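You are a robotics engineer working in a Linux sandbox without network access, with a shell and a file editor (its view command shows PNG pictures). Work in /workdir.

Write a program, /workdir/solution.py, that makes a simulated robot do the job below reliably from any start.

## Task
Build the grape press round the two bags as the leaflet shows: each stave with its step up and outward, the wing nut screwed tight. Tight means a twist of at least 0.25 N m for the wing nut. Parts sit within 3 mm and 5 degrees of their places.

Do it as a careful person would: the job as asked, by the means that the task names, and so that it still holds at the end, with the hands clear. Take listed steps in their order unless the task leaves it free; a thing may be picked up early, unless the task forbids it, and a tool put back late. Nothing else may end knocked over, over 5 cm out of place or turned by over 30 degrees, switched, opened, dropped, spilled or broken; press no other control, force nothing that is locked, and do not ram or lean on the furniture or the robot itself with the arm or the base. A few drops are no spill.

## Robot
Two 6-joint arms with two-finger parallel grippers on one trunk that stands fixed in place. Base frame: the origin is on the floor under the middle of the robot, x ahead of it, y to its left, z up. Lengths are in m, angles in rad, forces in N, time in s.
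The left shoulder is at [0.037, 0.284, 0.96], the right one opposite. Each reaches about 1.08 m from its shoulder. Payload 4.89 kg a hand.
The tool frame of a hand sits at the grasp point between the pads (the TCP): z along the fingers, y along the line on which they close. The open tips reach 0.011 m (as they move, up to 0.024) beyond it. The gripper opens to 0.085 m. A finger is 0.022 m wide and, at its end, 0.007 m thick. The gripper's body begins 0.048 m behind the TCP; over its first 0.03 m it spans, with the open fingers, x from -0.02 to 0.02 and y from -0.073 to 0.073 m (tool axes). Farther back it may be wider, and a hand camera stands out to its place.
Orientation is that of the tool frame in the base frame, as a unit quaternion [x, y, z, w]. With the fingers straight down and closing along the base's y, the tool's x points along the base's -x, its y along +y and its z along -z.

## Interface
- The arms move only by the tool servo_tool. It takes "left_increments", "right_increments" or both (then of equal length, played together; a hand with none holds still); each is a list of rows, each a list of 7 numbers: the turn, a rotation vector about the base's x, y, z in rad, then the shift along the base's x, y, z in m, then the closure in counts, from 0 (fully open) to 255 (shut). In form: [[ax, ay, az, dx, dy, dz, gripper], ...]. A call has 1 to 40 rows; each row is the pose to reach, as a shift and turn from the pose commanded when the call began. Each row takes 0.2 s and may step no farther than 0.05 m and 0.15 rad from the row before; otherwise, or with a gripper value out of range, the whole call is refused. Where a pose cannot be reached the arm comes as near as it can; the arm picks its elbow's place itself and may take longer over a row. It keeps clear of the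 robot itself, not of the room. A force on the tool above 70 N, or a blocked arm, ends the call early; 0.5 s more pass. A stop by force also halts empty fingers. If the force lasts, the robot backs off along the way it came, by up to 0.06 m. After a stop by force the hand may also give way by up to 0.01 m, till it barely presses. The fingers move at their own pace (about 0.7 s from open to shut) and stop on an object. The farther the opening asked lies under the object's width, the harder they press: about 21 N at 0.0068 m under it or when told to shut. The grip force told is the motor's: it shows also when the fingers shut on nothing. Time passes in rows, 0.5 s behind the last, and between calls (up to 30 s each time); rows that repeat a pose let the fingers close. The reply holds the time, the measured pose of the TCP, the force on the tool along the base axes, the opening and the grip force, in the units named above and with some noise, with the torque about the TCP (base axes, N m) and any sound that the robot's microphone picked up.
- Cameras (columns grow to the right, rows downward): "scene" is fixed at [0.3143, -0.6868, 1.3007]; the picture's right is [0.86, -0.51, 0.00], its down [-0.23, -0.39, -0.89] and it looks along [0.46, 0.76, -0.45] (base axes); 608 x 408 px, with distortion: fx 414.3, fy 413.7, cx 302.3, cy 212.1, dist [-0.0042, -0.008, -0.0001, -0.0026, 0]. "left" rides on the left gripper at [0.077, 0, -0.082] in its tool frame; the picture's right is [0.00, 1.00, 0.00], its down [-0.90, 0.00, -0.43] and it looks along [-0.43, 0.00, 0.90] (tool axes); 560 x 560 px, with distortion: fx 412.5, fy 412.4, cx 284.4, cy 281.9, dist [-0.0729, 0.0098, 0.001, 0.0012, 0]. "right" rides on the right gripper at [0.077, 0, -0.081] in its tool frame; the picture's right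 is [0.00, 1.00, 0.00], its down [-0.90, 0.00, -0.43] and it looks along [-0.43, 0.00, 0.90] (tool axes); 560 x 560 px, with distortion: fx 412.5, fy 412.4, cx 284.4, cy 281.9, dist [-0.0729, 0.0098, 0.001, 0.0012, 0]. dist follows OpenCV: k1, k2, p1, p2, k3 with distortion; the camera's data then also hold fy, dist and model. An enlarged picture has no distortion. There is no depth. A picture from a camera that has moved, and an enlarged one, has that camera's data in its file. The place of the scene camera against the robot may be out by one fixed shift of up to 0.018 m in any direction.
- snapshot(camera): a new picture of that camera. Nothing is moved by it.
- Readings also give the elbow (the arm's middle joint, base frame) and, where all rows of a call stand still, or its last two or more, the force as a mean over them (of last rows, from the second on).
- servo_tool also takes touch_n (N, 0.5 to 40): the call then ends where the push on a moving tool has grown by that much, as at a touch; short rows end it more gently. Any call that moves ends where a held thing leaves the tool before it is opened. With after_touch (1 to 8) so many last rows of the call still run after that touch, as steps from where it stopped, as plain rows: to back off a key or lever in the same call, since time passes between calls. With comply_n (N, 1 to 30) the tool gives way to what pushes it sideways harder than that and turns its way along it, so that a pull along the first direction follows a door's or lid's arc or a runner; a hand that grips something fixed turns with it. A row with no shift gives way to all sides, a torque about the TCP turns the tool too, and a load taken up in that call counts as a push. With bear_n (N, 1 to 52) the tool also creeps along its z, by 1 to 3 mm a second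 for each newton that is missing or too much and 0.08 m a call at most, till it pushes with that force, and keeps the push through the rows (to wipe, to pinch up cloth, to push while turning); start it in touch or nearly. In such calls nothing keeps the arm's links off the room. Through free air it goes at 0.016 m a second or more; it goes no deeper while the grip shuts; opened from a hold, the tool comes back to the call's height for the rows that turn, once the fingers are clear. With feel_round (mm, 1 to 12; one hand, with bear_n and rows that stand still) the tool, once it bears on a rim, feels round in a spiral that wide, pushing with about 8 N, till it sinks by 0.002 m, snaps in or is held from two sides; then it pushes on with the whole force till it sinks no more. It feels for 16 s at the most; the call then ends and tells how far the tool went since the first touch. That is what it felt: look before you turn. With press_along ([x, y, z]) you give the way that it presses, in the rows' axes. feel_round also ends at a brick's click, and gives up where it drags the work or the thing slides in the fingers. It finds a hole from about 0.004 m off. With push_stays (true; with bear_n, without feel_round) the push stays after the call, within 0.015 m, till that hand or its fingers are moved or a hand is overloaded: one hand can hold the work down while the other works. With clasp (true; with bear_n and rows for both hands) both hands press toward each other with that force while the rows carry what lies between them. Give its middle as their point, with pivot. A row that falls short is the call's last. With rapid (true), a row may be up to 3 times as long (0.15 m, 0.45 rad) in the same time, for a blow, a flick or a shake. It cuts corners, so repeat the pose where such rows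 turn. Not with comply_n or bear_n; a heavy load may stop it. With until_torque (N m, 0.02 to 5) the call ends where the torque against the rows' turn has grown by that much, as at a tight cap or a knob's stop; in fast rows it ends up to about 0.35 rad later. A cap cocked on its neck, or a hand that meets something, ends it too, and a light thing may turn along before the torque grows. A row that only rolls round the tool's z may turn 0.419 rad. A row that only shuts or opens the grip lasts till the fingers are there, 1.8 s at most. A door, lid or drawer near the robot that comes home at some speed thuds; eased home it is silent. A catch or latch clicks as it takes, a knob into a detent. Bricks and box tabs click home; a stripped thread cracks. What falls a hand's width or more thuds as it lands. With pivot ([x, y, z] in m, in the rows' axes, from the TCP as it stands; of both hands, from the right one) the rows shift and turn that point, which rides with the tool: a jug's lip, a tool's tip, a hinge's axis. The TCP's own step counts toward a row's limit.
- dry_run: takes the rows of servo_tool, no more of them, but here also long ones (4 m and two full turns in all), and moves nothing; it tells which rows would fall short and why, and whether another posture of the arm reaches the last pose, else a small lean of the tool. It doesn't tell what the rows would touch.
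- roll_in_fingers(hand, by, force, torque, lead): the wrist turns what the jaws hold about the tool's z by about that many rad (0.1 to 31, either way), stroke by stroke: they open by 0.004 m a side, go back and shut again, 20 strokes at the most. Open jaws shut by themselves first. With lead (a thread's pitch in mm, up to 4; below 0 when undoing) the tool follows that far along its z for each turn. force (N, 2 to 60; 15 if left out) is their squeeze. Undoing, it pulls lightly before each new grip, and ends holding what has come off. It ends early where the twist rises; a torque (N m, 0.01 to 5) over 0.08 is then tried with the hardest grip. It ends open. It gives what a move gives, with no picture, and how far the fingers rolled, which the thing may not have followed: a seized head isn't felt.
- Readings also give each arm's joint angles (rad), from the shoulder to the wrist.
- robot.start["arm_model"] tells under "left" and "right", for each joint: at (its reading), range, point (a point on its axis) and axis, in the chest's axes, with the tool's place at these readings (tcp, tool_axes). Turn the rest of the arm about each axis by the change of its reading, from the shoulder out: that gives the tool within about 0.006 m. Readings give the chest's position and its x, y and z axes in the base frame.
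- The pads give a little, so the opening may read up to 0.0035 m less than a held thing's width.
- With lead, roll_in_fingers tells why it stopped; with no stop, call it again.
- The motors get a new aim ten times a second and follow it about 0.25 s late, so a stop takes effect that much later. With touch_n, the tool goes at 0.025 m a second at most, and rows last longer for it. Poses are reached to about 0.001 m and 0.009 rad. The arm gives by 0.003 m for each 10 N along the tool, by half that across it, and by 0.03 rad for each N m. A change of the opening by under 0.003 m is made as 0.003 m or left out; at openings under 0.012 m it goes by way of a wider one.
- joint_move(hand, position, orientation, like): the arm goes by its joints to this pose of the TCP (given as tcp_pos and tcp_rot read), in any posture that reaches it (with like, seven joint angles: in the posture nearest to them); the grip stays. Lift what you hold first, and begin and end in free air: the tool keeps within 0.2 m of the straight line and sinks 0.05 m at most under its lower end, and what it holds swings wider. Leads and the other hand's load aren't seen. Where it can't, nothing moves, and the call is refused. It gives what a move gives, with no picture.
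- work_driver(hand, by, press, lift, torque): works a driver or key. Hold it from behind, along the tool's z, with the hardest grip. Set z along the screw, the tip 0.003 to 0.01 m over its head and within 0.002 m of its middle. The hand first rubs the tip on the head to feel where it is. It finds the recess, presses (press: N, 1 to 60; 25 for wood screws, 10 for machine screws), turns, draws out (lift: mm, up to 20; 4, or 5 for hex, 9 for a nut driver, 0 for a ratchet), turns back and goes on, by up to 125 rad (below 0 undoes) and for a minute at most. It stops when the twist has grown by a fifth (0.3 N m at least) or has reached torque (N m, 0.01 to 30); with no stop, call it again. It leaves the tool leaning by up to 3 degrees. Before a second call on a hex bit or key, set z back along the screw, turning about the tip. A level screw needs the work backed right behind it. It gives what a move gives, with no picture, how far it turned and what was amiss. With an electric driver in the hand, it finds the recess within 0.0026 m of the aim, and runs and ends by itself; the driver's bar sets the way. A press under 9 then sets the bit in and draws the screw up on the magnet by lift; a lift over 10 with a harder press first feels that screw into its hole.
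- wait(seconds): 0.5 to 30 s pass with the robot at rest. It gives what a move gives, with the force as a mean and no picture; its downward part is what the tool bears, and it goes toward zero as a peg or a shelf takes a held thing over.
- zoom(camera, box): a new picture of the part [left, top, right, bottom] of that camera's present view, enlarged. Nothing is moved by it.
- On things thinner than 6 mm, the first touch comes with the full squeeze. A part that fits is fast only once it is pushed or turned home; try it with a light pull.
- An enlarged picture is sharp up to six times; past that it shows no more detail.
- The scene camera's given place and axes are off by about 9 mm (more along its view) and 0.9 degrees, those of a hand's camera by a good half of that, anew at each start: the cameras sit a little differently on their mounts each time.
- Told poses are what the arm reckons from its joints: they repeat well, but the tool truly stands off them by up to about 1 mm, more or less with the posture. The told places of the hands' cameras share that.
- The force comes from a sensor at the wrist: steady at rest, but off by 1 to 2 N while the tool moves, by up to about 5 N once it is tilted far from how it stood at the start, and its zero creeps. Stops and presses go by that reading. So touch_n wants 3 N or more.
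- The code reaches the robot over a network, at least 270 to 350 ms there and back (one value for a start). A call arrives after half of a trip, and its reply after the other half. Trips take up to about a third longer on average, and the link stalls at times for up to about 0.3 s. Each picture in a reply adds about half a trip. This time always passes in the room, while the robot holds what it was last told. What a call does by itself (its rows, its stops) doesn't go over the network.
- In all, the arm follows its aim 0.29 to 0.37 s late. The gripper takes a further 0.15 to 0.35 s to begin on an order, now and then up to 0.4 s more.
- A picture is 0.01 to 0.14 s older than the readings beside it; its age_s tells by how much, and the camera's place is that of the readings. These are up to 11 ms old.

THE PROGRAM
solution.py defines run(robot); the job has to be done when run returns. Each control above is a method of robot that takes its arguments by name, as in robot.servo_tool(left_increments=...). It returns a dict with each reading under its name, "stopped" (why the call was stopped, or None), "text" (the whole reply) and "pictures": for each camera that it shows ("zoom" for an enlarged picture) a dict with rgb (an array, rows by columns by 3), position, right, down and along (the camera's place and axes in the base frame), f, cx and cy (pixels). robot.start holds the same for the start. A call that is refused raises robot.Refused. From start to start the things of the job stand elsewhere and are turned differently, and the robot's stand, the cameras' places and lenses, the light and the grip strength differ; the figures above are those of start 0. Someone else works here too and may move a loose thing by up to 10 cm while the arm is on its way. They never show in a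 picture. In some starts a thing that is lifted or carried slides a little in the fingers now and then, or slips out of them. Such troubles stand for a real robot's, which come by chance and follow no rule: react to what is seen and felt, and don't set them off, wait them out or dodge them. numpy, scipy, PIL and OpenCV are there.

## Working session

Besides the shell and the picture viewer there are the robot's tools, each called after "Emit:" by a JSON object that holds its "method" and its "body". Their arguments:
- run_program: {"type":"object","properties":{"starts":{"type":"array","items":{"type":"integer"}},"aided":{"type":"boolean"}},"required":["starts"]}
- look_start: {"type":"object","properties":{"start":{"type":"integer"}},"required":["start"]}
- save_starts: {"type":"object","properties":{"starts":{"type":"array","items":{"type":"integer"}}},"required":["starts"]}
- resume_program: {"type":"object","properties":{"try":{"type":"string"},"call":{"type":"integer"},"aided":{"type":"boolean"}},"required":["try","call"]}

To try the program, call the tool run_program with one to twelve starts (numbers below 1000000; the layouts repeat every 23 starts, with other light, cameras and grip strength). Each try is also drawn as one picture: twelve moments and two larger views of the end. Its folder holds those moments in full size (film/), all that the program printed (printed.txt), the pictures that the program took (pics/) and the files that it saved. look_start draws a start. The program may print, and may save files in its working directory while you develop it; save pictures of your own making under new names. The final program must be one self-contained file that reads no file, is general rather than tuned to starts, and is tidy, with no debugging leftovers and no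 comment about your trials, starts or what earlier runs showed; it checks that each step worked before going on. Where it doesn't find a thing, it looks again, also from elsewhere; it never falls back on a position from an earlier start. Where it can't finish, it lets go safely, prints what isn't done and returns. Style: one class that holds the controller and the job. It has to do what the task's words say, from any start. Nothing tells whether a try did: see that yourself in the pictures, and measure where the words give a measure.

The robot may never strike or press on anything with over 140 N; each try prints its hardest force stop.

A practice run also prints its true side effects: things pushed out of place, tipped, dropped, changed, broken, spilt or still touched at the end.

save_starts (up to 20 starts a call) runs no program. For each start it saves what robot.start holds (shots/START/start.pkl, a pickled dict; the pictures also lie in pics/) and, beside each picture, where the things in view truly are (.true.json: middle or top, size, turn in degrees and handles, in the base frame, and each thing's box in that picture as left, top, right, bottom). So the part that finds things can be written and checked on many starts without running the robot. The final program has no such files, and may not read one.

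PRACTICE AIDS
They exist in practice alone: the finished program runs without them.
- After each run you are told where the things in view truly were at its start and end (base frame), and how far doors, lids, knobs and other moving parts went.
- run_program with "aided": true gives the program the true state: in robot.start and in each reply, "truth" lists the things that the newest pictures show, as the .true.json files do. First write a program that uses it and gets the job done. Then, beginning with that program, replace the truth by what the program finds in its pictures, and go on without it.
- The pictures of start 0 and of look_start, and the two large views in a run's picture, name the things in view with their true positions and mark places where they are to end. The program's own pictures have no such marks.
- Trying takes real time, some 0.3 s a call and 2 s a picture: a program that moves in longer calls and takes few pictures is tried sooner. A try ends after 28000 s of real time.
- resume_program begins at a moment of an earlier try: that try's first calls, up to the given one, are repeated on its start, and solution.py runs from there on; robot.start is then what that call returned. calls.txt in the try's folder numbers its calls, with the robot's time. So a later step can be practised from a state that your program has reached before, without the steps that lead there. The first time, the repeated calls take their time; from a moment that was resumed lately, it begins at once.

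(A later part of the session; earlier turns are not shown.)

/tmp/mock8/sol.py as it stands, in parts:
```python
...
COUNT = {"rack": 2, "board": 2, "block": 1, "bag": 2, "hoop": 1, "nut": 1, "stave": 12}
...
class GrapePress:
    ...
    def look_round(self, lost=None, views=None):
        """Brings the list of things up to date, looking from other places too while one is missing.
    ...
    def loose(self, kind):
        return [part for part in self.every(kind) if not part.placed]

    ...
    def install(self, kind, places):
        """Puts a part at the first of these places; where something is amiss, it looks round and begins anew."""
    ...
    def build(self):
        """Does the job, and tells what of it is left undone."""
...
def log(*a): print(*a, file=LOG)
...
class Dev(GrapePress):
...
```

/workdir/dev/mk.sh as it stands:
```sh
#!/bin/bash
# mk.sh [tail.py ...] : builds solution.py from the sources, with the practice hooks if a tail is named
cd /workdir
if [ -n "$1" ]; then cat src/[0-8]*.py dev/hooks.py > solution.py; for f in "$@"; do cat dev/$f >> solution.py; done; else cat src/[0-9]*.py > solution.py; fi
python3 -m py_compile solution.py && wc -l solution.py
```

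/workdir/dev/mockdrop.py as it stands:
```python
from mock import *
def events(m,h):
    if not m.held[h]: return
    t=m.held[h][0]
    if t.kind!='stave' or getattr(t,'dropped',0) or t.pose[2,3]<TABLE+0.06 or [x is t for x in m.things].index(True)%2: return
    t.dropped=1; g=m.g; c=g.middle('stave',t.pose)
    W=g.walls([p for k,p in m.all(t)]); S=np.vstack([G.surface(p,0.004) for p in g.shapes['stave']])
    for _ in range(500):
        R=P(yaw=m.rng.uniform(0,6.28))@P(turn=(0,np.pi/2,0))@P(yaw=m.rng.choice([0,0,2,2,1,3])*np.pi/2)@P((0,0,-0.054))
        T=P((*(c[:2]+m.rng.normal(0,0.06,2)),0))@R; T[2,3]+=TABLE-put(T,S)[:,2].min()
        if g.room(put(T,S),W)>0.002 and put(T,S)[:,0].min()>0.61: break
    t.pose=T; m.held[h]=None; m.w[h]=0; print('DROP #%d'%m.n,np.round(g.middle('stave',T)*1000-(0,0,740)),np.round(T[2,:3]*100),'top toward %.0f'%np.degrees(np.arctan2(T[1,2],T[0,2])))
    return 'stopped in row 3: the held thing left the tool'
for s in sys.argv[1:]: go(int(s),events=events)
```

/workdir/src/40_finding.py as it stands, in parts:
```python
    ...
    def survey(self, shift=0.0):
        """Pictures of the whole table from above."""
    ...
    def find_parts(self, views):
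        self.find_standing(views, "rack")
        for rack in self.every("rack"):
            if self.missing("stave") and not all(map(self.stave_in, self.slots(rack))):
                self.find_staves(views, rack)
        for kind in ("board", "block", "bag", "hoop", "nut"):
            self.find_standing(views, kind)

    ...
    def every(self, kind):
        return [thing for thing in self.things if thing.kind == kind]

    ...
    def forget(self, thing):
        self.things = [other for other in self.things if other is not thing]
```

Emit:
{"method": "run_program", "body": {"starts": [153,38,44,157,152,4,5,8,10,12], "aided": true}}

```text
start 153: the program ran to its end; ended at 63 s after 33 calls; force stops 0; side effects: none; picture: runs/029_start153/film.png
truly, at the start (base frame, m): grape bag middle [0.937, 0.092, 0.774], turned 21.0 degrees; grape bag middle [0.908, -0.052, 0.774], turned -80.0 degrees; basket stave middle [0.779, 0.492, 0.8], turned 179.0 degrees; basket stave middle [0.778, 0.456, 0.8], turned 179.0 degrees; basket stave middle [0.778, 0.42, 0.8], turned 179.0 degrees; basket stave middle [0.777, 0.384, 0.8], turned 179.0 degrees; basket stave middle [0.777, 0.348, 0.8], turned 179.0 degrees; basket stave middle [0.776, 0.312, 0.8], turned 179.0 degrees; basket stave middle [0.651, 0.086, 0.8], turned 7.0 degrees; basket stave middle [0.655, 0.05, 0.8], turned 7.0 degrees; basket stave middle [0.659, 0.014, 0.8], turned 7.0 degrees; basket stave middle [0.664, -0.021, 0.8], turned 7.0 degrees; basket stave middle [0.668, -0.057, 0.8], turned 7.0 degrees; basket stave middle [0.673, -0.093, 0.8], turned 7.0 degrees; iron hoop middle [0.967, 0.459, 0.748], turned 130.0 degrees; half round board middle [0.8, -0.206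, 0.754], turned 155.0 degrees
truly, at the end (base frame, m): grape bag middle [0.937, 0.092, 0.774], turned 21.0 degrees; grape bag middle [0.908, -0.052, 0.774], turned -80.0 degrees; basket stave middle [0.779, 0.492, 0.8], turned 179.0 degrees; basket stave middle [0.778, 0.456, 0.8], turned 179.0 degrees; basket stave middle [0.778, 0.42, 0.8], turned 179.0 degrees; basket stave middle [0.777, 0.384, 0.8], turned 179.0 degrees; basket stave middle [0.777, 0.348, 0.8], turned 179.0 degrees; basket stave middle [0.776, 0.312, 0.8], turned 179.0 degrees; basket stave middle [0.651, 0.086, 0.8], turned 7.0 degrees; basket stave middle [0.655, 0.05, 0.8], turned 7.0 degrees; basket stave middle [0.659, 0.014, 0.8], turned 7.0 degrees; basket stave middle [0.664, -0.021, 0.8], turned 7.0 degrees; basket stave middle [0.668, -0.057, 0.8], turned 7.0 degrees; basket stave middle [0.673, -0.093, 0.8], turned 7.0 degrees; iron hoop middle [0.967, 0.459, 0.748], turned 130.0 degrees; half round board middle [0.8, -0.206, 0.754], turned 155.0 degrees
{'rack': 2, 'board': 2, 'block': 1, 'bag': 2, 'hoop': 1, 'nut': 1, 'stave': 12}

start 38: the program ran to its end; ended at 60 s after 33 calls; force stops 0; side effects: none; picture: runs/029_start38/film.png
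truly, at the start (base frame, m): grape bag middle [0.937, 0.092, 0.774], turned 21.0 degrees; grape bag middle [0.908, -0.052, 0.774], turned -80.0 degrees; basket stave middle [0.779, 0.492, 0.8], turned 179.0 degrees; basket stave middle [0.778, 0.456, 0.8], turned 179.0 degrees; basket stave middle [0.778, 0.42, 0.8], turned 179.0 degrees; basket stave middle [0.777, 0.384, 0.8], turned 179.0 degrees; basket stave middle [0.777, 0.348, 0.8], turned 179.0 degrees; basket stave middle [0.776, 0.312, 0.8], turned 179.0 degrees; basket stave middle [0.651, 0.086, 0.8], turned 7.0 degrees; basket stave middle [0.655, 0.05, 0.8], turned 7.0 degrees; basket stave middle [0.659, 0.014, 0.8], turned 7.0 degrees; basket stave middle [0.664, -0.021, 0.8], turned 7.0 degrees; basket stave middle [0.668, -0.057, 0.8], turned 7.0 degrees; basket stave middle [0.673, -0.093, 0.8], turned 7.0 degrees; iron hoop middle [0.967, 0.459, 0.748], turned 130.0 degrees; half round board middle [0.8, -0.206, 0.754], turned 155.0 degrees
truly, at the end (base frame, m): grape bag middle [0.937, 0.092, 0.774], turned 21.0 degrees; grape bag middle [0.908, -0.052, 0.774], turned -80.0 degrees; basket stave middle [0.779, 0.492, 0.8], turned 179.0 degrees; basket stave middle [0.778, 0.456, 0.8], turned 179.0 degrees; basket stave middle [0.778, 0.42, 0.8], turned 179.0 degrees; basket stave middle [0.777, 0.384, 0.8], turned 179.0 degrees; basket stave middle [0.777, 0.348, 0.8], turned 179.0 degrees; basket stave middle [0.776, 0.312, 0.8], turned 179.0 degrees; basket stave middle [0.651, 0.086, 0.8], turned 7.0 degrees; basket stave middle [0.655, 0.05, 0.8], turned 7.0 degrees; basket stave middle [0.659, 0.014, 0.8], turned 7.0 degrees; basket stave middle [0.664, -0.021, 0.8], turned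 7.0 degrees; basket stave middle [0.668, -0.057, 0.8], turned 7.0 degrees; basket stave middle [0.673, -0.093, 0.8], turned 7.0 degrees; iron hoop middle [0.967, 0.459, 0.748], turned 130.0 degrees; half round board middle [0.8, -0.206, 0.754], turned 155.0 degrees
{'rack': 2, 'board': 2, 'block': 1, 'bag': 2, 'hoop': 1, 'nut': 1, 'stave': 12}

start 44: the program ran to its end; ended at 58 s after 32 calls; force stops 0; side effects: none; picture: runs/029_start44/film.png
truly, at the start (base frame, m): grape bag middle [0.946, -0.159, 0.774], turned -141.0 degrees; grape bag middle [0.952, -0.324, 0.774], turned 16.0 degrees; basket stave middle [0.796, 0.229, 0.8], turned 158.0 degrees; basket stave middle [0.783, 0.195, 0.8], turned 158.0 degrees; basket stave middle [0.77, 0.162, 0.8], turned 158.0 degrees; basket stave middle [0.756, 0.128, 0.8], turned 158.0 degrees; basket stave middle [0.743, 0.095, 0.8], turned 158.0 degrees; basket stave middle [0.73, 0.061, 0.8], turned 158.0 degrees; basket stave middle [0.835, -0.214, 0.8], turned -4.0 degrees; basket stave middle [0.832, -0.249, 0.8], turned -4.0 degrees; basket stave middle [0.83, -0.285, 0.8], turned -4.0 degrees; basket stave middle [0.827, -0.321, 0.8], turned -4.0 degrees; basket stave middle [0.824, -0.357, 0.8], turned -4.0 degrees; basket stave middle [0.822, -0.393, 0.8], turned -4.0 degrees; iron hoop middle [0.94, 0.111, 0.748], turned -10.0 degrees; half round board middle [0.737, -0.235, 0.754], turned 72.0 degrees
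truly, at the end (base frame, m): grape bag middle [0.946, -0.159, 0.774], turned -141.0 degrees; grape bag middle [0.952, -0.324, 0.774], turned 16.0 degrees; basket stave middle [0.796, 0.229, 0.8], turned 158.0 degrees; basket stave middle [0.783, 0.195, 0.8], turned 158.0 degrees; basket stave middle [0.77, 0.162, 0.8], turned 158.0 degrees; basket stave middle [0.756, 0.128, 0.8], turned 158.0 degrees; basket stave middle [0.743, 0.095, 0.8], turned 158.0 degrees; basket stave middle [0.73, 0.061, 0.8], turned 158.0 degrees; basket stave middle [0.835, -0.214, 0.8], turned -4.0 degrees; basket stave middle [0.832, -0.249, 0.8], turned -4.0 degrees; basket stave middle [0.83, -0.285, 0.8], turned -4.0 degrees; basket stave middle [0.827, -0.321, 0.8], turned -4.0 degrees; basket stave middle [0.824, -0.357, 0.8], turned -4.0 degrees; basket stave middle [0.822, -0.393, 0.8], turned -4.0 degrees; iron hoop middle [0.94, 0.111, 0.748], turned -10.0 degrees; half round board middle [0.737, -0.235, 0.754], turned 72.0 degrees
{'rack': 2, 'board': 2, 'block': 1, 'bag': 2, 'hoop': 1, 'nut': 1, 'stave': 12}

start 157: the program ran to its end; ended at 62 s after 33 calls; force stops 0; side effects: none; picture: runs/029_start157/film.png
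truly, at the start (base frame, m): grape bag middle [1.013, -0.277, 0.774], turned 95.0 degrees; grape bag middle [0.903, -0.06, 0.774], turned 140.0 degrees; basket stave middle [0.774, 0.377, 0.8], turned -179.0 degrees; basket stave middle [0.775, 0.341, 0.8], turned -179.0 degrees; basket stave middle [0.776, 0.305, 0.8], turned -179.0 degrees; basket stave middle [0.776, 0.269, 0.8], turned -179.0 degrees; basket stave middle [0.777, 0.233, 0.8], turned -179.0 degrees; basket stave middle [0.778, 0.197, 0.8], turned -179.0 degrees; basket stave middle [0.861, -0.17, 0.8], turned -31.0 degrees; basket stave middle [0.843, -0.201, 0.8], turned -31.0 degrees; basket stave middle [0.825, -0.232, 0.8], turned -31.0 degrees; basket stave middle [0.806, -0.263, 0.8], turned -31.0 degrees; basket stave middle [0.788, -0.294, 0.8], turned -31.0 degrees; basket stave middle [0.77, -0.325, 0.8], turned -31.0 degrees; iron hoop middle [1.015, 0.415, 0.748], turned 0.0 degrees; half round board middle [0.667, -0.059, 0.754], turned 80.0 degrees
truly, at the end (base frame, m): grape bag middle [1.013, -0.277, 0.774], turned 95.0 degrees; grape bag middle [0.903, -0.06, 0.774], turned 140.0 degrees; basket stave middle [0.774, 0.377, 0.8], turned -179.0 degrees; basket stave middle [0.775, 0.341, 0.8], turned -179.0 degrees; basket stave middle [0.776, 0.305, 0.8], turned -179.0 degrees; basket stave middle [0.776, 0.269, 0.8], turned -179.0 degrees; basket stave middle [0.777, 0.233, 0.8], turned -179.0 degrees; basket stave middle [0.778, 0.197, 0.8], turned -179.0 degrees; basket stave middle [0.861, -0.17, 0.8], turned -31.0 degrees; basket stave middle [0.843, -0.201, 0.8], turned -31.0 degrees; basket stave middle [0.825, -0.232, 0.8], turned -31.0 degrees; basket stave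 middle [0.806, -0.263, 0.8], turned -31.0 degrees; basket stave middle [0.788, -0.294, 0.8], turned -31.0 degrees; basket stave middle [0.77, -0.325, 0.8], turned -31.0 degrees; iron hoop middle [1.015, 0.415, 0.748], turned 0.0 degrees; half round board middle [0.667, -0.059, 0.754], turned 80.0 degrees
{'rack': 2, 'board': 2, 'block': 1, 'bag': 2, 'hoop': 1, 'nut': 1, 'stave': 12}

start 152: the program ran to its end; ended at 58 s after 32 calls; force stops 0; side effects: none; picture: runs/029_start152/film.png
truly, at the start (base frame, m): grape bag middle [0.73, -0.11, 0.774], turned 90.0 degrees; grape bag middle [0.97, -0.24, 0.774], turned 172.0 degrees; basket stave middle [0.793, 0.547, 0.8], turned 171.0 degrees; basket stave middle [0.787, 0.512, 0.8], turned 171.0 degrees; basket stave middle [0.781, 0.476, 0.8], turned 171.0 degrees; basket stave middle [0.776, 0.44, 0.8], turned 171.0 degrees; basket stave middle [0.77, 0.405, 0.8], turned 171.0 degrees; basket stave middle [0.764, 0.369, 0.8], turned 171.0 degrees; basket stave middle [0.791, 0.013, 0.8], turned 2.0 degrees; basket stave middle [0.792, -0.023, 0.8], turned 2.0 degrees; basket stave middle [0.794, -0.059, 0.8], turned 2.0 degrees; basket stave middle [0.795, -0.094, 0.8], turned 2.0 degrees; basket stave middle [0.797, -0.13, 0.8], turned 2.0 degrees; basket stave middle [0.798, -0.166, 0.8], turned 2.0 degrees; iron hoop middle [0.994, 0.424, 0.748], turned -93.0 degrees; half round board middle [0.68, 0.245, 0.754], turned -85.0 degrees
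truly, at the end (base frame, m): grape bag middle [0.73, -0.11, 0.774], turned 90.0 degrees; grape bag middle [0.97, -0.24, 0.774], turned 172.0 degrees; basket stave middle [0.793, 0.547, 0.8], turned 171.0 degrees; basket stave middle [0.787, 0.512, 0.8], turned 171.0 degrees; basket stave middle [0.781, 0.476, 0.8], turned 171.0 degrees; basket stave middle [0.776, 0.44, 0.8], turned 171.0 degrees; basket stave middle [0.77, 0.405, 0.8], turned 171.0 degrees; basket stave middle [0.764, 0.369, 0.8], turned 171.0 degrees; basket stave middle [0.791, 0.013, 0.8], turned 2.0 degrees; basket stave middle [0.792, -0.023, 0.8], turned 2.0 degrees; basket stave middle [0.794, -0.059, 0.8], turned 2.0 degrees; basket stave middle [0.795, -0.094, 0.8], turned 2.0 degrees; basket stave middle [0.797, -0.13, 0.8], turned 2.0 degrees; basket stave middle [0.798, -0.166, 0.8], turned 2.0 degrees; iron hoop middle [0.994, 0.424, 0.748], turned -93.0 degrees; half round board middle [0.68, 0.245, 0.754], turned -85.0 degrees
{'rack': 2, 'board': 2, 'block': 1, 'bag': 2, 'hoop': 1, 'nut': 1, 'stave': 12}

start 4: the program ran to its end; ended at 66 s after 33 calls; force stops 0; side effects: none; picture: runs/029_start4/film.png
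truly, at the start (base frame, m): grape bag middle [0.893, -0.19, 0.774], turned 150.0 degrees; grape bag middle [0.827, -0.329, 0.774], turned 52.0 degrees; basket stave middle [0.835, 0.494, 0.8], turned 154.0 degrees; basket stave middle [0.819, 0.462, 0.8], turned 154.0 degrees; basket stave middle [0.803, 0.43, 0.8], turned 154.0 degrees; basket stave middle [0.787, 0.397, 0.8], turned 154.0 degrees; basket stave middle [0.771, 0.365, 0.8], turned 154.0 degrees; basket stave middle [0.755, 0.333, 0.8], turned 154.0 degrees; basket stave middle [0.709, -0.074, 0.8], turned 10.0 degrees; basket stave middle [0.715, -0.109, 0.8], turned 10.0 degrees; basket stave middle [0.721, -0.145, 0.8], turned 10.0 degrees; basket stave middle [0.727, -0.18, 0.8], turned 10.0 degrees; basket stave middle [0.733, -0.216, 0.8], turned 10.0 degrees; basket stave middle [0.739, -0.251, 0.8], turned 10.0 degrees; iron hoop middle [1.064, 0.399, 0.748], turned 158.0 degrees; half round board middle [0.884, -0.002, 0.754], turned -88.0 degrees
truly, at the end (base frame, m): grape bag middle [0.893, -0.19, 0.774], turned 150.0 degrees; grape bag middle [0.827, -0.329, 0.774], turned 52.0 degrees; basket stave middle [0.835, 0.494, 0.8], turned 154.0 degrees; basket stave middle [0.819, 0.462, 0.8], turned 154.0 degrees; basket stave middle [0.803, 0.43, 0.8], turned 154.0 degrees; basket stave middle [0.787, 0.397, 0.8], turned 154.0 degrees; basket stave middle [0.771, 0.365, 0.8], turned 154.0 degrees; basket stave middle [0.755, 0.333, 0.8], turned 154.0 degrees; basket stave middle [0.709, -0.074, 0.8], turned 10.0 degrees; basket stave middle [0.715, -0.109, 0.8], turned 10.0 degrees; basket stave middle [0.721, -0.145, 0.8], turned 10.0 degrees; basket stave middle [0.727, -0.18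, 0.8], turned 10.0 degrees; basket stave middle [0.733, -0.216, 0.8], turned 10.0 degrees; basket stave middle [0.739, -0.251, 0.8], turned 10.0 degrees; iron hoop middle [1.064, 0.399, 0.748], turned 158.0 degrees; half round board middle [0.884, -0.002, 0.754], turned -88.0 degrees
{'rack': 2, 'board': 2, 'block': 1, 'bag': 2, 'hoop': 1, 'nut': 1, 'stave': 12}

start 5: the program ran to its end; ended at 56 s after 32 calls; force stops 0; side effects: none; picture: runs/029_start5/film.png
truly, at the start (base frame, m): grape bag middle [0.976, -0.142, 0.774], turned -121.0 degrees; grape bag middle [0.968, 0.032, 0.774], turned -78.0 degrees; basket stave middle [0.727, 0.463, 0.8], turned 162.0 degrees; basket stave middle [0.716, 0.429, 0.8], turned 162.0 degrees; basket stave middle [0.705, 0.395, 0.8], turned 162.0 degrees; basket stave middle [0.694, 0.36, 0.8], turned 162.0 degrees; basket stave middle [0.683, 0.326, 0.8], turned 162.0 degrees; basket stave middle [0.672, 0.292, 0.8], turned 162.0 degrees; basket stave middle [0.784, 0.001, 0.8], turned -3.0 degrees; basket stave middle [0.782, -0.035, 0.8], turned -3.0 degrees; basket stave middle [0.781, -0.071, 0.8], turned -3.0 degrees; basket stave middle [0.779, -0.107, 0.8], turned -3.0 degrees; basket stave middle [0.777, -0.143, 0.8], turned -3.0 degrees; basket stave middle [0.776, -0.179, 0.8], turned -3.0 degrees; iron hoop middle [0.848, 0.427, 0.748], turned 89.0 degrees; half round board middle [0.666, 0.085, 0.754], turned 92.0 degrees
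truly, at the end (base frame, m): grape bag middle [0.976, -0.142, 0.774], turned -121.0 degrees; grape bag middle [0.968, 0.032, 0.774], turned -78.0 degrees; basket stave middle [0.727, 0.463, 0.8], turned 162.0 degrees; basket stave middle [0.716, 0.429, 0.8], turned 162.0 degrees; basket stave middle [0.705, 0.395, 0.8], turned 162.0 degrees; basket stave middle [0.694, 0.36, 0.8], turned 162.0 degrees; basket stave middle [0.683, 0.326, 0.8], turned 162.0 degrees; basket stave middle [0.672, 0.292, 0.8], turned 162.0 degrees; basket stave middle [0.784, 0.001, 0.8], turned -3.0 degrees; basket stave middle [0.782, -0.035, 0.8], turned -3.0 degrees; basket stave middle [0.781, -0.071, 0.8], turned -3.0 degrees; basket stave middle [0.779, -0.107, 0.8], turned -3.0 degrees; basket stave middle [0.777, -0.143, 0.8], turned -3.0 degrees; basket stave middle [0.776, -0.179, 0.8], turned -3.0 degrees; iron hoop middle [0.848, 0.427, 0.748], turned 89.0 degrees; half round board middle [0.666, 0.085, 0.754], turned 92.0 degrees
{'rack': 2, 'board': 2, 'block': 1, 'bag': 2, 'hoop': 1, 'nut': 1, 'stave': 12}

start 8: the program ran to its end; ended at 60 s after 32 calls; force stops 0; side effects: none; picture: runs/029_start8/film.png
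truly, at the start (base frame, m): grape bag middle [1.001, -0.062, 0.774], turned 88.0 degrees; grape bag middle [0.993, -0.38, 0.774], turned 49.0 degrees; basket stave middle [0.782, 0.365, 0.8], turned 180.0 degrees; basket stave middle [0.781, 0.329, 0.8], turned 180.0 degrees; basket stave middle [0.781, 0.293, 0.8], turned 180.0 degrees; basket stave middle [0.781, 0.257, 0.8], turned 180.0 degrees; basket stave middle [0.781, 0.221, 0.8], turned 180.0 degrees; basket stave middle [0.78, 0.185, 0.8], turned 180.0 degrees; basket stave middle [0.832, -0.093, 0.8], turned 5.0 degrees; basket stave middle [0.835, -0.129, 0.8], turned 5.0 degrees; basket stave middle [0.838, -0.165, 0.8], turned 5.0 degrees; basket stave middle [0.841, -0.201, 0.8], turned 5.0 degrees; basket stave middle [0.844, -0.237, 0.8], turned 5.0 degrees; basket stave middle [0.847, -0.273, 0.8], turned 5.0 degrees; iron hoop middle [0.945, 0.371, 0.748], turned 101.0 degrees; half round board middle [0.728, -0.147, 0.754], turned -136.0 degrees
truly, at the end (base frame, m): grape bag middle [1.001, -0.062, 0.774], turned 88.0 degrees; grape bag middle [0.993, -0.38, 0.774], turned 49.0 degrees; basket stave middle [0.782, 0.365, 0.8], turned 180.0 degrees; basket stave middle [0.781, 0.329, 0.8], turned 180.0 degrees; basket stave middle [0.781, 0.293, 0.8], turned 180.0 degrees; basket stave middle [0.781, 0.257, 0.8], turned 180.0 degrees; basket stave middle [0.781, 0.221, 0.8], turned 180.0 degrees; basket stave middle [0.78, 0.185, 0.8], turned 180.0 degrees; basket stave middle [0.832, -0.093, 0.8], turned 5.0 degrees; basket stave middle [0.835, -0.129, 0.8], turned 5.0 degrees; basket stave middle [0.838, -0.165, 0.8], turned 5.0 degrees; basket stave middle [0.841, -0.201, 0.8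], turned 5.0 degrees; basket stave middle [0.844, -0.237, 0.8], turned 5.0 degrees; basket stave middle [0.847, -0.273, 0.8], turned 5.0 degrees; iron hoop middle [0.945, 0.371, 0.748], turned 101.0 degrees; half round board middle [0.728, -0.147, 0.754], turned -136.0 degrees
{'rack': 2, 'board': 2, 'block': 1, 'bag': 2, 'hoop': 1, 'nut': 1, 'stave': 12}

start 10: the program ran to its end; ended at 62 s after 33 calls; force stops 0; side effects: none; picture: runs/029_start10/film.png
truly, at the start (base frame, m): grape bag middle [0.985, -0.163, 0.774], turned 175.0 degrees; grape bag middle [0.99, 0.034, 0.774], turned -98.0 degrees; basket stave middle [0.826, 0.408, 0.8], turned 169.0 degrees; basket stave middle [0.819, 0.373, 0.8], turned 169.0 degrees; basket stave middle [0.812, 0.337, 0.8], turned 169.0 degrees; basket stave middle [0.805, 0.302, 0.8], turned 169.0 degrees; basket stave middle [0.797, 0.267, 0.8], turned 169.0 degrees; basket stave middle [0.79, 0.231, 0.8], turned 169.0 degrees; basket stave middle [0.833, -0.062, 0.8], turned 5.0 degrees; basket stave middle [0.836, -0.097, 0.8], turned 5.0 degrees; basket stave middle [0.839, -0.133, 0.8], turned 5.0 degrees; basket stave middle [0.842, -0.169, 0.8], turned 5.0 degrees; basket stave middle [0.846, -0.205, 0.8], turned 5.0 degrees; basket stave middle [0.849, -0.241, 0.8], turned 5.0 degrees; iron hoop middle [0.95, 0.236, 0.748], turned -80.0 degrees; half round board middle [0.746, -0.171, 0.754], turned -78.0 degrees
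truly, at the end (base frame, m): grape bag middle [0.985, -0.163, 0.774], turned 175.0 degrees; grape bag middle [0.99, 0.034, 0.774], turned -98.0 degrees; basket stave middle [0.826, 0.408, 0.8], turned 169.0 degrees; basket stave middle [0.819, 0.373, 0.8], turned 169.0 degrees; basket stave middle [0.812, 0.337, 0.8], turned 169.0 degrees; basket stave middle [0.805, 0.302, 0.8], turned 169.0 degrees; basket stave middle [0.797, 0.267, 0.8], turned 169.0 degrees; basket stave middle [0.79, 0.231, 0.8], turned 169.0 degrees; basket stave middle [0.833, -0.062, 0.8], turned 5.0 degrees; basket stave middle [0.836, -0.097, 0.8], turned 5.0 degrees; basket stave middle [0.839, -0.133, 0.8], turned 5.0 degrees; basket stave middle [0.842, -0.169, 0.8], turned 5.0 degrees; basket stave middle [0.846, -0.205, 0.8], turned 5.0 degrees; basket stave middle [0.849, -0.241, 0.8], turned 5.0 degrees; iron hoop middle [0.95, 0.236, 0.748], turned -80.0 degrees; half round board middle [0.746, -0.171, 0.754], turned -78.0 degrees
{'rack': 2, 'board': 2, 'block': 1, 'bag': 2, 'hoop': 1, 'nut': 1, 'stave': 12}

start 12: the program ran to its end; ended at 62 s after 33 calls; force stops 0; side effects: none; picture: runs/029_start12/film.png
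truly, at the start (base frame, m): grape bag middle [0.869, -0.095, 0.774], turned -160.0 degrees; grape bag middle [0.848, -0.434, 0.774], turned -38.0 degrees; basket stave middle [0.751, 0.409, 0.8], turned 180.0 degrees; basket stave middle [0.751, 0.373, 0.8], turned 180.0 degrees; basket stave middle [0.75, 0.337, 0.8], turned 180.0 degrees; basket stave middle [0.75, 0.301, 0.8], turned 180.0 degrees; basket stave middle [0.75, 0.265, 0.8], turned 180.0 degrees; basket stave middle [0.75, 0.229, 0.8], turned 180.0 degrees; basket stave middle [0.665, -0.042, 0.8], turned 14.0 degrees; basket stave middle [0.673, -0.077, 0.8], turned 14.0 degrees; basket stave middle [0.682, -0.112, 0.8], turned 14.0 degrees; basket stave middle [0.69, -0.147, 0.8], turned 14.0 degrees; basket stave middle [0.699, -0.181, 0.8], turned 14.0 degrees; basket stave middle [0.707, -0.216, 0.8], turned 14.0 degrees; iron hoop middle [0.908, 0.398, 0.748], turned -176.0 degrees; half round board middle [0.859, -0.245, 0.754], turned 177.0 degrees
truly, at the end (base frame, m): grape bag middle [0.869, -0.095, 0.774], turned -160.0 degrees; grape bag middle [0.848, -0.434, 0.774], turned -38.0 degrees; basket stave middle [0.751, 0.409, 0.8], turned 180.0 degrees; basket stave middle [0.751, 0.373, 0.8], turned 180.0 degrees; basket stave middle [0.75, 0.337, 0.8], turned 180.0 degrees; basket stave middle [0.75, 0.301, 0.8], turned 180.0 degrees; basket stave middle [0.75, 0.265, 0.8], turned 180.0 degrees; basket stave middle [0.75, 0.229, 0.8], turned 180.0 degrees; basket stave middle [0.665, -0.042, 0.8], turned 14.0 degrees; basket stave middle [0.673, -0.077, 0.8], turned 14.0 degrees; basket stave middle [0.682, -0.112, 0.8], turned 14.0 degrees; basket stave middle [0.69, -0.147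, 0.8], turned 14.0 degrees; basket stave middle [0.699, -0.181, 0.8], turned 14.0 degrees; basket stave middle [0.707, -0.216, 0.8], turned 14.0 degrees; iron hoop middle [0.908, 0.398, 0.748], turned -176.0 degrees; half round board middle [0.859, -0.245, 0.754], turned 177.0 degrees
{'rack': 2, 'board': 2, 'block': 1, 'bag': 2, 'hoop': 1, 'nut': 1, 'stave': 12}
```

```bash
cd /workdir; grep -H "^STAVES" runs/029_start*/log.txt | sed 's/runs.029_//; s/.log.txt:STAVES//'; grep -c "^FOUND" runs/029_start*/log.txt | tr '\n' ' '; cd dev; rm -f v.png; python3 - <<'E'
import glob,re,cv2,numpy as np
ims=[]
for s in (153,157):
    for f in [p for p in sorted(glob.glob('/workdir/runs/029_start%d/pics/*.png'%s)) if re.search('left|right',p)][-4:]:
        ims.append(cv2.resize(cv2.imread(f),(320,320),interpolation=cv2.INTER_AREA))
cv2.imwrite('v.png',np.vstack([np.hstack(ims[:4]),np.hstack(ims[4:])]))
E
```

```text
start10 0.97/0.51 1.1 | 1.00/0.70 1.3 | 1.00/0.54 2.1 | 0.98/0.49 2.2 | 1.00/0.67 2.2 | 0.98/0.59 1.6 | 0.95/0.52 1.2 | 1.00/0.68 1.5 | 0.99/0.59 0.9 | 0.98/0.58 1.0 | 0.99/0.70 1.2 | 0.99/0.55 0.4
start12 0.99/0.40 0.7 | 0.98/0.62 0.2 | 0.97/0.56 1.2 | 0.98/0.43 0.8 | 0.98/0.65 1.0 | 0.98/0.49 0.7 | 0.96/0.53 1.1 | 0.96/0.68 1.3 | 0.96/0.60 1.1 | 0.94/0.61 1.2 | 0.94/0.70 0.6 | 0.96/0.54 0.8
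start152 0.96/0.53 0.7 | 0.99/0.66 1.2 | 0.98/0.54 0.9 | 0.99/0.56 0.1 | 0.98/0.71 0.9 | 0.96/0.53 0.6 | 0.98/0.49 2.2 | 0.95/0.67 1.7 | 0.99/0.53 2.1 | 0.97/0.55 1.8 | 0.98/0.68 2.2 | 0.97/0.48 1.8
start153 0.95/0.47 0.9 | 0.98/0.65 0.6 | 0.99/0.51 0.1 | 0.98/0.54 0.9 | 0.99/0.67 0.5 | 0.95/0.47 0.1 | 0.99/0.53 1.7 | 0.97/0.73 1.2 | 0.96/0.57 1.4 | 0.98/0.56 1.1 | 0.99/0.67 1.3 | 0.93/0.53 1.0
start157 0.98/0.57 0.8 | 0.98/0.66 1.1 | 0.95/0.54 1.5 | 0.98/0.53 0.9 | 0.98/0.67 1.1 | 0.94/0.51 1.5 | 0.99/0.49 1.4 | 0.94/0.66 1.3 | 0.95/0.57 1.5 | 0.97/0.54 1.5 | 0.92/0.60 1.4 | 0.98/0.51 1.2
start38 0.95/0.45 0.3 | 0.98/0.67 0.4 | 1.00/0.55 0.8 | 0.98/0.54 0.2 | 0.99/0.72 0.3 | 0.99/0.63 0.8 | 0.97/0.52 0.5 | 0.99/0.70 0.7 | 0.98/0.57 0.5 | 0.97/0.60 1.1 | 0.99/0.70 0.7 | 0.97/0.53 1.2
start4 0.95/0.50 0.9 | 0.99/0.68 0.6 | 0.99/0.61 1.1 | 1.00/0.59 0.8 | 1.00/0.70 1.1 | 0.98/0.68 0.9 | 0.94/0.50 0.3 | 0.98/0.68 0.2 | 0.91/0.53 0.2 | 0.93/0.51 0.8 | 0.96/0.68 0.4 | 0.94/0.52 0.5
start44 1.00/0.53 1.5 | 0.99/0.67 1.8 | 0.98/0.63 1.9 | 0.96/0.55 0.8 | 0.99/0.74 1.2 | 0.94/0.61 0.9 | 0.96/0.58 0.2 | 0.99/0.63 0.9 | 0.96/0.52 0.8 | 0.97/0.57 0.7 | 0.97/0.66 0.7 | 0.89/0.51 0.4
start5 0.94/0.51 0.5 | 0.97/0.67 0.0 | 0.97/0.59 0.4 | 0.94/0.52 0.8 | 0.97/0.70 0.9 | 0.89/0.52 1.3 | 0.92/0.53 1.5 | 0.98/0.70 0.7 | 1.00/0.56 0.9 | 0.98/0.56 1.3 | 0.99/0.72 0.6 | 0.98/0.61 1.0
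start8 0.97/0.55 0.3 | 0.98/0.62 0.6 | 0.99/0.58 0.5 | 0.94/0.55 0.2 | 0.97/0.59 0.1 | 0.99/0.55 1.0 | 0.96/0.54 0.5 | 0.99/0.67 0.8 | 0.99/0.61 0.6 | 0.99/0.58 0.8 | 0.98/0.64 0.9 | 1.00/0.62 1.1
runs/029_start10/log.txt:1 runs/029_start12/log.txt:1 runs/029_start152/log.txt:1 runs/029_start153/log.txt:1 runs/029_start157/log.txt:1 runs/029_start38/log.txt:1 runs/029_start4/log.txt:1 runs/029_start44/log.txt:1 runs/029_start5/log.txt:1 runs/029_start8/log.txt:1 
```

View /workdir/dev/v.png

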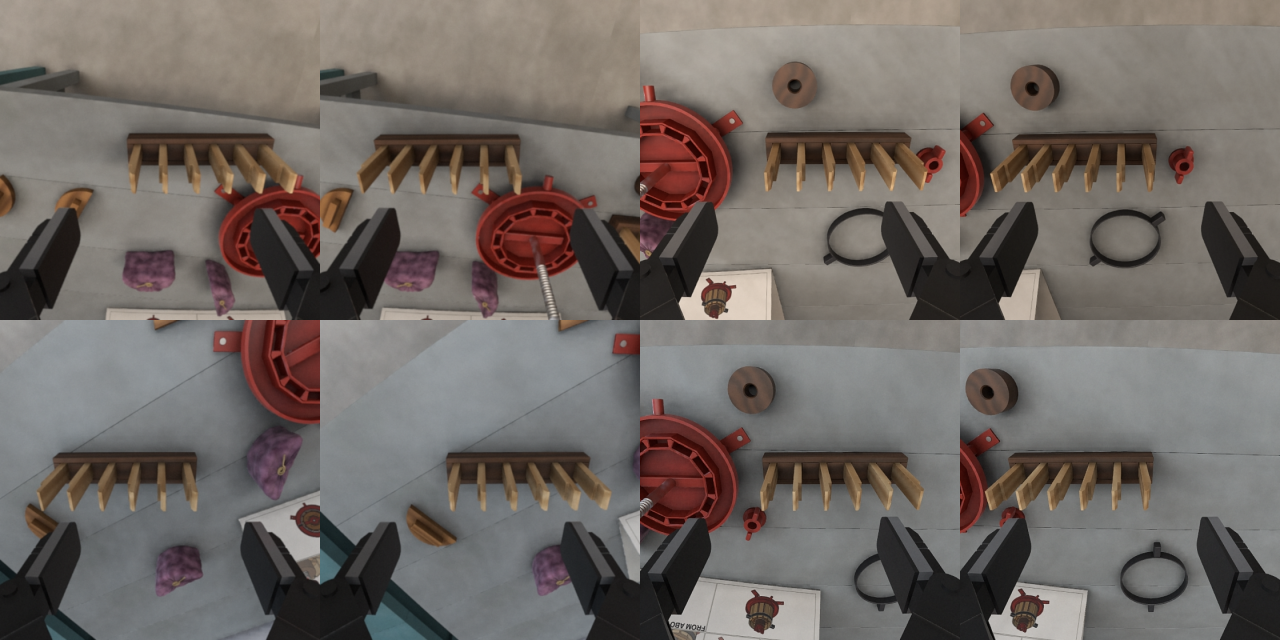

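```bash
cd /workdir; cat > dev/t_forget.py <<'E'
def run(robot):
    g = Dev(robot); install = g.install
    def forgetful(kind, places):
        if kind == 'stave' and len(places) in (9, 4):
            g.look_round(); log('NOTE kept', len(g.loose('stave')))
            for s in g.loose('stave'): g.forget(s)
            log('NOTE forgot', len(places))
        if kind == 'stave' and len(places) == 2:
            for s in g.every('stave')[:2]: s.placed and keep.append(s)
            COUNT['stave'] = 14; g.find_parts(g.survey()); COUNT['stave'] = 12; log('NOTE phantoms', len(g.every('stave')) - 12)
        return install(kind, places)
    keep = []; g.install = forgetful; g.build()
E
dev/mk.sh t_forget.py; cd dev; (OMP_NUM_THREADS=1 PYTHONPATH=.:$PYTHONPATH TAIL=t_forget.py timeout 550 python3 mock.py 028_153 2>&1 | tail -5; grep -E "^NOTE|took False|^FOUND" /tmp/mock028_153/log.txt) & (OMP_NUM_THREADS=1 PYTHONPATH=.:$PYTHONPATH timeout 560 python3 mockdrop.py 4 2>&1 | tail -12) ; wait
```

```text
1766 solution.py
The press is built and the wing nut is tight.
start 028_153 sim 853 s calls 386 real 85 s in press 19
FOUND #32 {'rack': 2, 'board': 2, 'block': 1, 'bag': 2, 'hoop': 1, 'nut': 1, 'stave': 12} kept 0000000
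FOUND #100 {'rack': 2, 'board': 2, 'block': 1, 'bag': 2, 'hoop': 1, 'nut': 1, 'stave': 12} kept 22121112
NOTE kept 9
NOTE forgot 9
FOUND #118 {'rack': 2, 'board': 2, 'block': 1, 'bag': 2, 'hoop': 1, 'nut': 1, 'stave': 12} kept 2212113
FOUND #185 {'rack': 2, 'board': 2, 'block': 1, 'bag': 2, 'hoop': 1, 'nut': 1, 'stave': 12} kept 22121112
NOTE kept 4
NOTE forgot 4
FOUND #203 {'rack': 2, 'board': 2, 'block': 1, 'bag': 2, 'hoop': 1, 'nut': 1, 'stave': 12} kept 2212118
FOUND #245 {'rack': 2, 'board': 2, 'block': 1, 'bag': 2, 'hoop': 1, 'nut': 1, 'stave': 12} kept 22121112
NOTE phantoms 0
```

```bash
cd /workdir/dev; grep -E "^NOTE|took False|^FOUND" /tmp/mock4/log.txt | cut -c1-150 | tail -30; tail -3 /tmp/mock4/log.txt | cut -c1-150
```

```text
FOUND #32 {'rack': 2, 'board': 2, 'block': 1, 'bag': 2, 'hoop': 1, 'nut': 1, 'stave': 12} kept 0000000
  took False moved d[0.  0.1 0. ] r[-0.   0.   0.3] support 0.69
FOUND #75 {'rack': 2, 'board': 2, 'block': 1, 'bag': 2, 'hoop': 1, 'nut': 1, 'stave': 11} kept 22121111
NOTE stray stave [77, 79, 81, 83, 85] 1.00 [ 795. -153.   13.] [  0. 100.  -0.]
NOTE stray stave [88, 90, 92, 94, 96] 0.99 [ 795. -153.   13.] [ -0. 100.  -0.]
  took False moved d[-0.1  0.1  0. ] r[-0.  -0.   0.3] support 0.65
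FOUND #139 {'rack': 2, 'board': 2, 'block': 1, 'bag': 2, 'hoop': 1, 'nut': 1, 'stave': 11} kept 22121111
NOTE stray stave [141, 143, 145, 147, 149] 1.00 [ 826. -184.    5.] [-100.    0.   -0.]
NOTE stray stave [152, 154, 156, 158, 160] 1.00 [ 826. -184.    5.] [-100.   -0.    0.]
  took False moved d[0.1 0.1 0. ] r[ 0.   0.  -0.1] support 0.55
FOUND #243 {'rack': 2, 'board': 2, 'block': 1, 'bag': 2, 'hoop': 1, 'nut': 1, 'stave': 11} kept 22121111
NOTE stray stave [245, 247, 249, 251, 253] 0.99 [806. 335.   5.] [-100.   -0.    0.]
NOTE stray stave [256, 258, 260, 262, 264] 0.99 [806. 335.   5.] [-100.    0.    0.]
  took False moved d[-0.  -0.3  0. ] r[0. 0. 0.] support 0.59
FOUND #299 {'rack': 2, 'board': 2, 'block': 1, 'bag': 2, 'hoop': 1, 'nut': 1, 'stave': 11} kept 22121111
NOTE stray stave [301, 303, 305, 307, 309] 1.00 [906. 395.  13.] [ -0. 100.  -0.]
NOTE stray stave [312, 314, 316, 318, 320] 1.00 [906. 395.  13.] [  0. 100.   0.]
  took False moved d[-0.1  0.1 -0. ] r[-0.  -0.   0.2] support 0.62
FOUND #389 {'rack': 2, 'board': 2, 'block': 1, 'bag': 2, 'hoop': 1, 'nut': 1, 'stave': 11} kept 22121111
NOTE stray stave [391, 393, 395, 397, 399] 1.00 [927. 481.   5.] [-100.   -0.    0.]
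NOTE stray stave [402, 404, 406, 408, 410] 1.00 [928. 481.   5.] [-100.   -0.    0.]
  #419 855.5s l {'touch_n': 6} z35.5 miss [0. 0. 0.] [0. 0. 0.] F [0 0 0] T [0 0 0] w25.0 
  #420 857.6s l {'touch_n': 8} z25.6 miss [0.  0.  2.2] [0. 0. 0.] F [0 0 0] T [0 0 0] w25.0 stopped in row 6: the force on the tool changed by as muc
  #421 860.6s l  z70.6 miss [0. 0. 0.] [ 0. -0.  0.] F [0 0 0] T [0 0 0] w30.0 
```

Emit:
{"method": "run_program", "body": {"starts": [153,12], "aided": true}}

```text
start 153: the program ran to its end; ended at 1236 s after 525 calls; force stops 0; side effects: none; picture: runs/030_start153/film.png
truly, at the start (base frame, m): grape bag middle [0.937, 0.092, 0.774], turned 21.0 degrees; grape bag middle [0.908, -0.052, 0.774], turned -80.0 degrees; basket stave middle [0.779, 0.492, 0.8], turned 179.0 degrees; basket stave middle [0.778, 0.456, 0.8], turned 179.0 degrees; basket stave middle [0.778, 0.42, 0.8], turned 179.0 degrees; basket stave middle [0.777, 0.384, 0.8], turned 179.0 degrees; basket stave middle [0.777, 0.348, 0.8], turned 179.0 degrees; basket stave middle [0.776, 0.312, 0.8], turned 179.0 degrees; basket stave middle [0.651, 0.086, 0.8], turned 7.0 degrees; basket stave middle [0.655, 0.05, 0.8], turned 7.0 degrees; basket stave middle [0.659, 0.014, 0.8], turned 7.0 degrees; basket stave middle [0.664, -0.021, 0.8], turned 7.0 degrees; basket stave middle [0.668, -0.057, 0.8], turned 7.0 degrees; basket stave middle [0.673, -0.093, 0.8], turned 7.0 degrees; iron hoop middle [0.967, 0.459, 0.748], turned 130.0 degrees; half round board middle [0.8, -0.206, 0.754], turned 155.0 degrees
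truly, at the end (base frame, m): grape bag middle [0.82, 0.15, 0.808], turned -91.0 degrees; grape bag middle [0.76, 0.15, 0.808], turned 89.0 degrees; basket stave middle [0.737, 0.181, 0.828], turned -121.0 degrees; basket stave middle [0.76, 0.203, 0.828], turned -150.0 degrees; basket stave middle [0.79, 0.211, 0.828], turned -180.0 degrees; basket stave middle [0.82, 0.203, 0.828], turned 150.0 degrees; basket stave middle [0.843, 0.18, 0.828], turned 120.0 degrees; basket stave middle [0.851, 0.15, 0.828], turned 90.0 degrees; basket stave middle [0.79, 0.089, 0.828], turned 0.0 degrees; basket stave middle [0.82, 0.097, 0.828], turned 30.0 degrees; basket stave middle [0.842, 0.119, 0.828], turned 60.0 degrees; basket stave middle [0.729, 0.15, 0.828], turned -90.0 degrees; basket stave middle [0.737, 0.12, 0.828], turned -60.0 degrees; basket stave middle [0.76, 0.097, 0.828], turned -30.0 degrees; iron hoop middle [0.79, 0.149, 0.867], turned -90.0 degrees; half round board middle [0.759, 0.15, 0.856], turned 91.0 degrees
The press is built and the wing nut is tight.

start 12: the program ran to its end; ended at 992 s after 414 calls; force stops 0; side effects: none; picture: runs/030_start12/film.png
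truly, at the start (base frame, m): grape bag middle [0.869, -0.095, 0.774], turned -160.0 degrees; grape bag middle [0.848, -0.434, 0.774], turned -38.0 degrees; basket stave middle [0.751, 0.409, 0.8], turned 180.0 degrees; basket stave middle [0.751, 0.373, 0.8], turned 180.0 degrees; basket stave middle [0.75, 0.337, 0.8], turned 180.0 degrees; basket stave middle [0.75, 0.301, 0.8], turned 180.0 degrees; basket stave middle [0.75, 0.265, 0.8], turned 180.0 degrees; basket stave middle [0.75, 0.229, 0.8], turned 180.0 degrees; basket stave middle [0.665, -0.042, 0.8], turned 14.0 degrees; basket stave middle [0.673, -0.077, 0.8], turned 14.0 degrees; basket stave middle [0.682, -0.112, 0.8], turned 14.0 degrees; basket stave middle [0.69, -0.147, 0.8], turned 14.0 degrees; basket stave middle [0.699, -0.181, 0.8], turned 14.0 degrees; basket stave middle [0.707, -0.216, 0.8], turned 14.0 degrees; iron hoop middle [0.908, 0.398, 0.748], turned -176.0 degrees; half round board middle [0.859, -0.245, 0.754], turned 177.0 degrees
truly, at the end (base frame, m): grape bag middle [0.82, 0.05, 0.808], turned -90.0 degrees; grape bag middle [0.759, 0.05, 0.808], turned 89.0 degrees; basket stave middle [0.737, 0.08, 0.828], turned -120.0 degrees; basket stave middle [0.76, 0.103, 0.828], turned -150.0 degrees; basket stave middle [0.79, 0.111, 0.828], turned 180.0 degrees; basket stave middle [0.82, 0.103, 0.828], turned 150.0 degrees; basket stave middle [0.843, 0.08, 0.828], turned 120.0 degrees; basket stave middle [0.851, 0.05, 0.828], turned 90.0 degrees; basket stave middle [0.79, -0.011, 0.828], turned 0.0 degrees; basket stave middle [0.82, -0.003, 0.828], turned 30.0 degrees; basket stave middle [0.843, 0.02, 0.828], turned 60.0 degrees; basket stave middle [0.729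, 0.05, 0.828], turned -90.0 degrees; basket stave middle [0.737, 0.02, 0.828], turned -60.0 degrees; basket stave middle [0.759, -0.003, 0.828], turned -30.0 degrees; iron hoop middle [0.79, 0.05, 0.867], turned 90.0 degrees; half round board middle [0.82, 0.051, 0.856], turned -90.0 degrees
The press is built and the wing nut is tight.
```

```bash
cd /workdir; grep -E "^NOTE|took False|^FOUND|^TIGHT" runs/030_start*/log.txt | sed "s/runs.030_start//; s/.log.txt//; s/{'rack': 2, 'board': 2, 'block': 1,//" | cut -c1-150; dev/mk.sh; awk 'length>120' solution.py | wc -l; diff keep/final_028.py solution.py
```

```text
12:FOUND #32  'bag': 2, 'hoop': 1, 'nut': 1, 'stave': 12} kept 0000000
12:FOUND #103  'bag': 2, 'hoop': 1, 'nut': 1, 'stave': 12} kept 22121112
12:NOTE kept 9
12:NOTE forgot 9
12:FOUND #121  'bag': 2, 'hoop': 1, 'nut': 1, 'stave': 12} kept 2212113
12:FOUND #188  'bag': 2, 'hoop': 1, 'nut': 1, 'stave': 12} kept 22121112
12:NOTE kept 4
12:NOTE forgot 4
12:FOUND #206  'bag': 2, 'hoop': 1, 'nut': 1, 'stave': 12} kept 2212118
12:FOUND #247  'bag': 2, 'hoop': 1, 'nut': 1, 'stave': 12} kept 22121112
12:NOTE phantoms 0
12:TIGHT True [0.18, 0.23, 0.28, 0.15, 0.24, 0.43]
153:FOUND #32  'bag': 2, 'hoop': 1, 'nut': 1, 'stave': 12} kept 0000000
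153:FOUND #100  'bag': 2, 'hoop': 1, 'nut': 1, 'stave': 12} kept 22121112
153:NOTE kept 9
153:NOTE forgot 9
153:FOUND #118  'bag': 2, 'hoop': 1, 'nut': 1, 'stave': 12} kept 2212113
153:FOUND #185  'bag': 2, 'hoop': 1, 'nut': 1, 'stave': 12} kept 22121112
153:NOTE kept 4
153:NOTE forgot 4
153:FOUND #203  'bag': 2, 'hoop': 1, 'nut': 1, 'stave': 12} kept 2212118
153:FOUND #245  'bag': 2, 'hoop': 1, 'nut': 1, 'stave': 12} kept 22121112
153:NOTE phantoms 0
153:  took False moved d[ 0. -1. -0.] r[ 0.  -0.   0.2] support 0.35
153:FOUND #280  'bag': 2, 'hoop': 1, 'nut': 1, 'stave': 11} kept 22121111
153:NOTE stray stave [283, 285, 287, 289, 291] 0.97 [757. -35.  54.] [ -0.   0. 100.]
153:NOTE stray stave [294, 296, 298, 300, 302] 0.97 [757. -36.  54.] [ -0.   0. 100.]
153:FOUND #380  'bag': 2, 'hoop': 1, 'nut': 1, 'stave': 12} kept 22121012
153:  took False moved d[-0.   0.1  0. ] r[-0.  -0.   3.1] support 0.21
153:FOUND #390  'bag': 2, 'hoop': 1, 'nut': 1, 'stave': 12} kept 22121012
153:NOTE stray nut [393, 395, 397, 399, 401] 0.97 [819. 574.  20.] [-50.   0. -86.]
153:FOUND #421  'bag': 2, 'hoop': 1, 'nut': 1, 'stave': 12} kept 22121012
153:TIGHT True [0.14, 0.14, 0.08, 0.08, 0.2, 0.38]
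1682 solution.py
0
713a714,716
>     def stave_in(self, slot):
>         return next((stave for stave in self.every("stave") if norm((stave.pose - slot)[:2, 3]) < 0.008), None)
> 
732a736,744
>     def side_views(self, rack):
>         """Views of a rack from its side, where the staves' steps stand out."""
>         hand = min(HANDS, key=lambda hand: norm(rack.pose[:3, 3] - self.shoulder[hand]))
>         across, views = self.wrap(2 * self.yaw_of(rack.pose)) / 2, []
>         for along in (-1.5 * STAVE_PITCH, 1.5 * STAVE_PITCH):
>             self.go(hand, self.facing(self.put(rack.pose, (0, along, 0)), across, 1.0, 0.06))
>             views.append(self.look(hand))
>         return views
> 
734c746
<         """Lists the staves that stand in a rack, with the side that their steps are on."""
---
>         """Adds to the list the staves that stand in a rack, with the side that their steps are on."""
738c750
<                             for view in self.steepest(views, points.mean(axis=0))]) > 0.6
---
>                             for view in self.steepest(sides, points.mean(axis=0))]) > 0.6
740c752
<         post = self.box((-5, 5), (-12.5, 12.5), (0, 95))
---
>         sides, post = self.side_views(rack), self.box((-5, 5), (-12.5, 12.5), (0, 95))
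743c755,756
<         staves = [Record(kind="stave", pose=slot, placed=False) for slot in self.slots(rack) if wooden(slot)]
---
>         staves = [Record(kind="stave", pose=slot, placed=False) for slot in self.slots(rack)
>                   if wooden(slot) and not self.stave_in(slot)]
746c759
<             stave.pose, stave.support = self.best_fit(views, "stave", stave.pose, (0, np.pi), stave, 0.001, (4, 2, 2))
---
>             stave.pose, stave.support = self.best_fit(sides, "stave", stave.pose, (0, np.pi), stave, 0.001, (6, 4, 2))
750a764,776
>     def find_standing(self, views, kind):
>         """Adds to the list those of the missing things of a kind that stand on the table as they should."""
>         for score, T in self.detect(views, kind) if self.missing(kind) else ():
>             if score < 0.5 or not self.missing(kind):
>                 break
>             spot = self.middle(kind, T)
>             if self.room(spot[None] * (1, 1, 0), self.walls(self.surroundings("left", spot))) < 0.005:
>                 continue
>             turns = {"bag": np.arange(10) * np.pi / 5, "nut": (0, np.pi / 2)}.get(kind, (0,))
>             T, support = self.best_fit(views, kind, T, turns)
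>             if support > (0.45 if kind == "rack" else SURE) and (kind != "bag" or self.tied(views, T) >= 0):
>                 self.things.append(Record(kind=kind, pose=T, placed=False))
> 
752,765c778,783
<         """Adds to the list those of the missing things that stand on the table as they should."""
<         for kind in COUNT:
<             for score, T in self.detect(views, kind) if kind != "stave" and self.missing(kind) else ():
<                 if score < 0.5 or not self.missing(kind):
<                     break
<                 spot = self.middle(kind, T)
<                 if self.room(spot[None] * (1, 1, 0), self.walls(self.surroundings("left", spot))) < 0.005:
<                     continue
<                 turns = {"bag": np.arange(10) * np.pi / 5, "nut": (0, np.pi / 2)}.get(kind, (0,))
<                 T, support = self.best_fit(views, kind, T, turns)
<                 if support > (0.45 if kind == "rack" else SURE) and (kind != "bag" or self.tied(views, T) >= 0):
<                     self.things.append(Record(kind=kind, pose=T, placed=False))
<                     if kind == "rack":
<                         self.find_staves(views, self.things[-1])
---
>         self.find_standing(views, "rack")
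>         for rack in self.every("rack"):
>             if self.missing("stave") and not all(map(self.stave_in, self.slots(rack))):
>                 self.find_staves(views, rack)
>         for kind in ("board", "block", "bag", "hoop", "nut"):
>             self.find_standing(views, kind)
773,775c791,792
<                 for stave in self.every("stave") if thing.kind == "rack" else ():
<                     if any(norm((stave.pose - slot)[:3, 3]) < 0.006 for slot in self.slots(thing)):
<                         self.forget(stave)
---
>                 for slot in self.slots(thing) if thing.kind == "rack" else ():
>                     self.forget(self.stave_in(slot))
```

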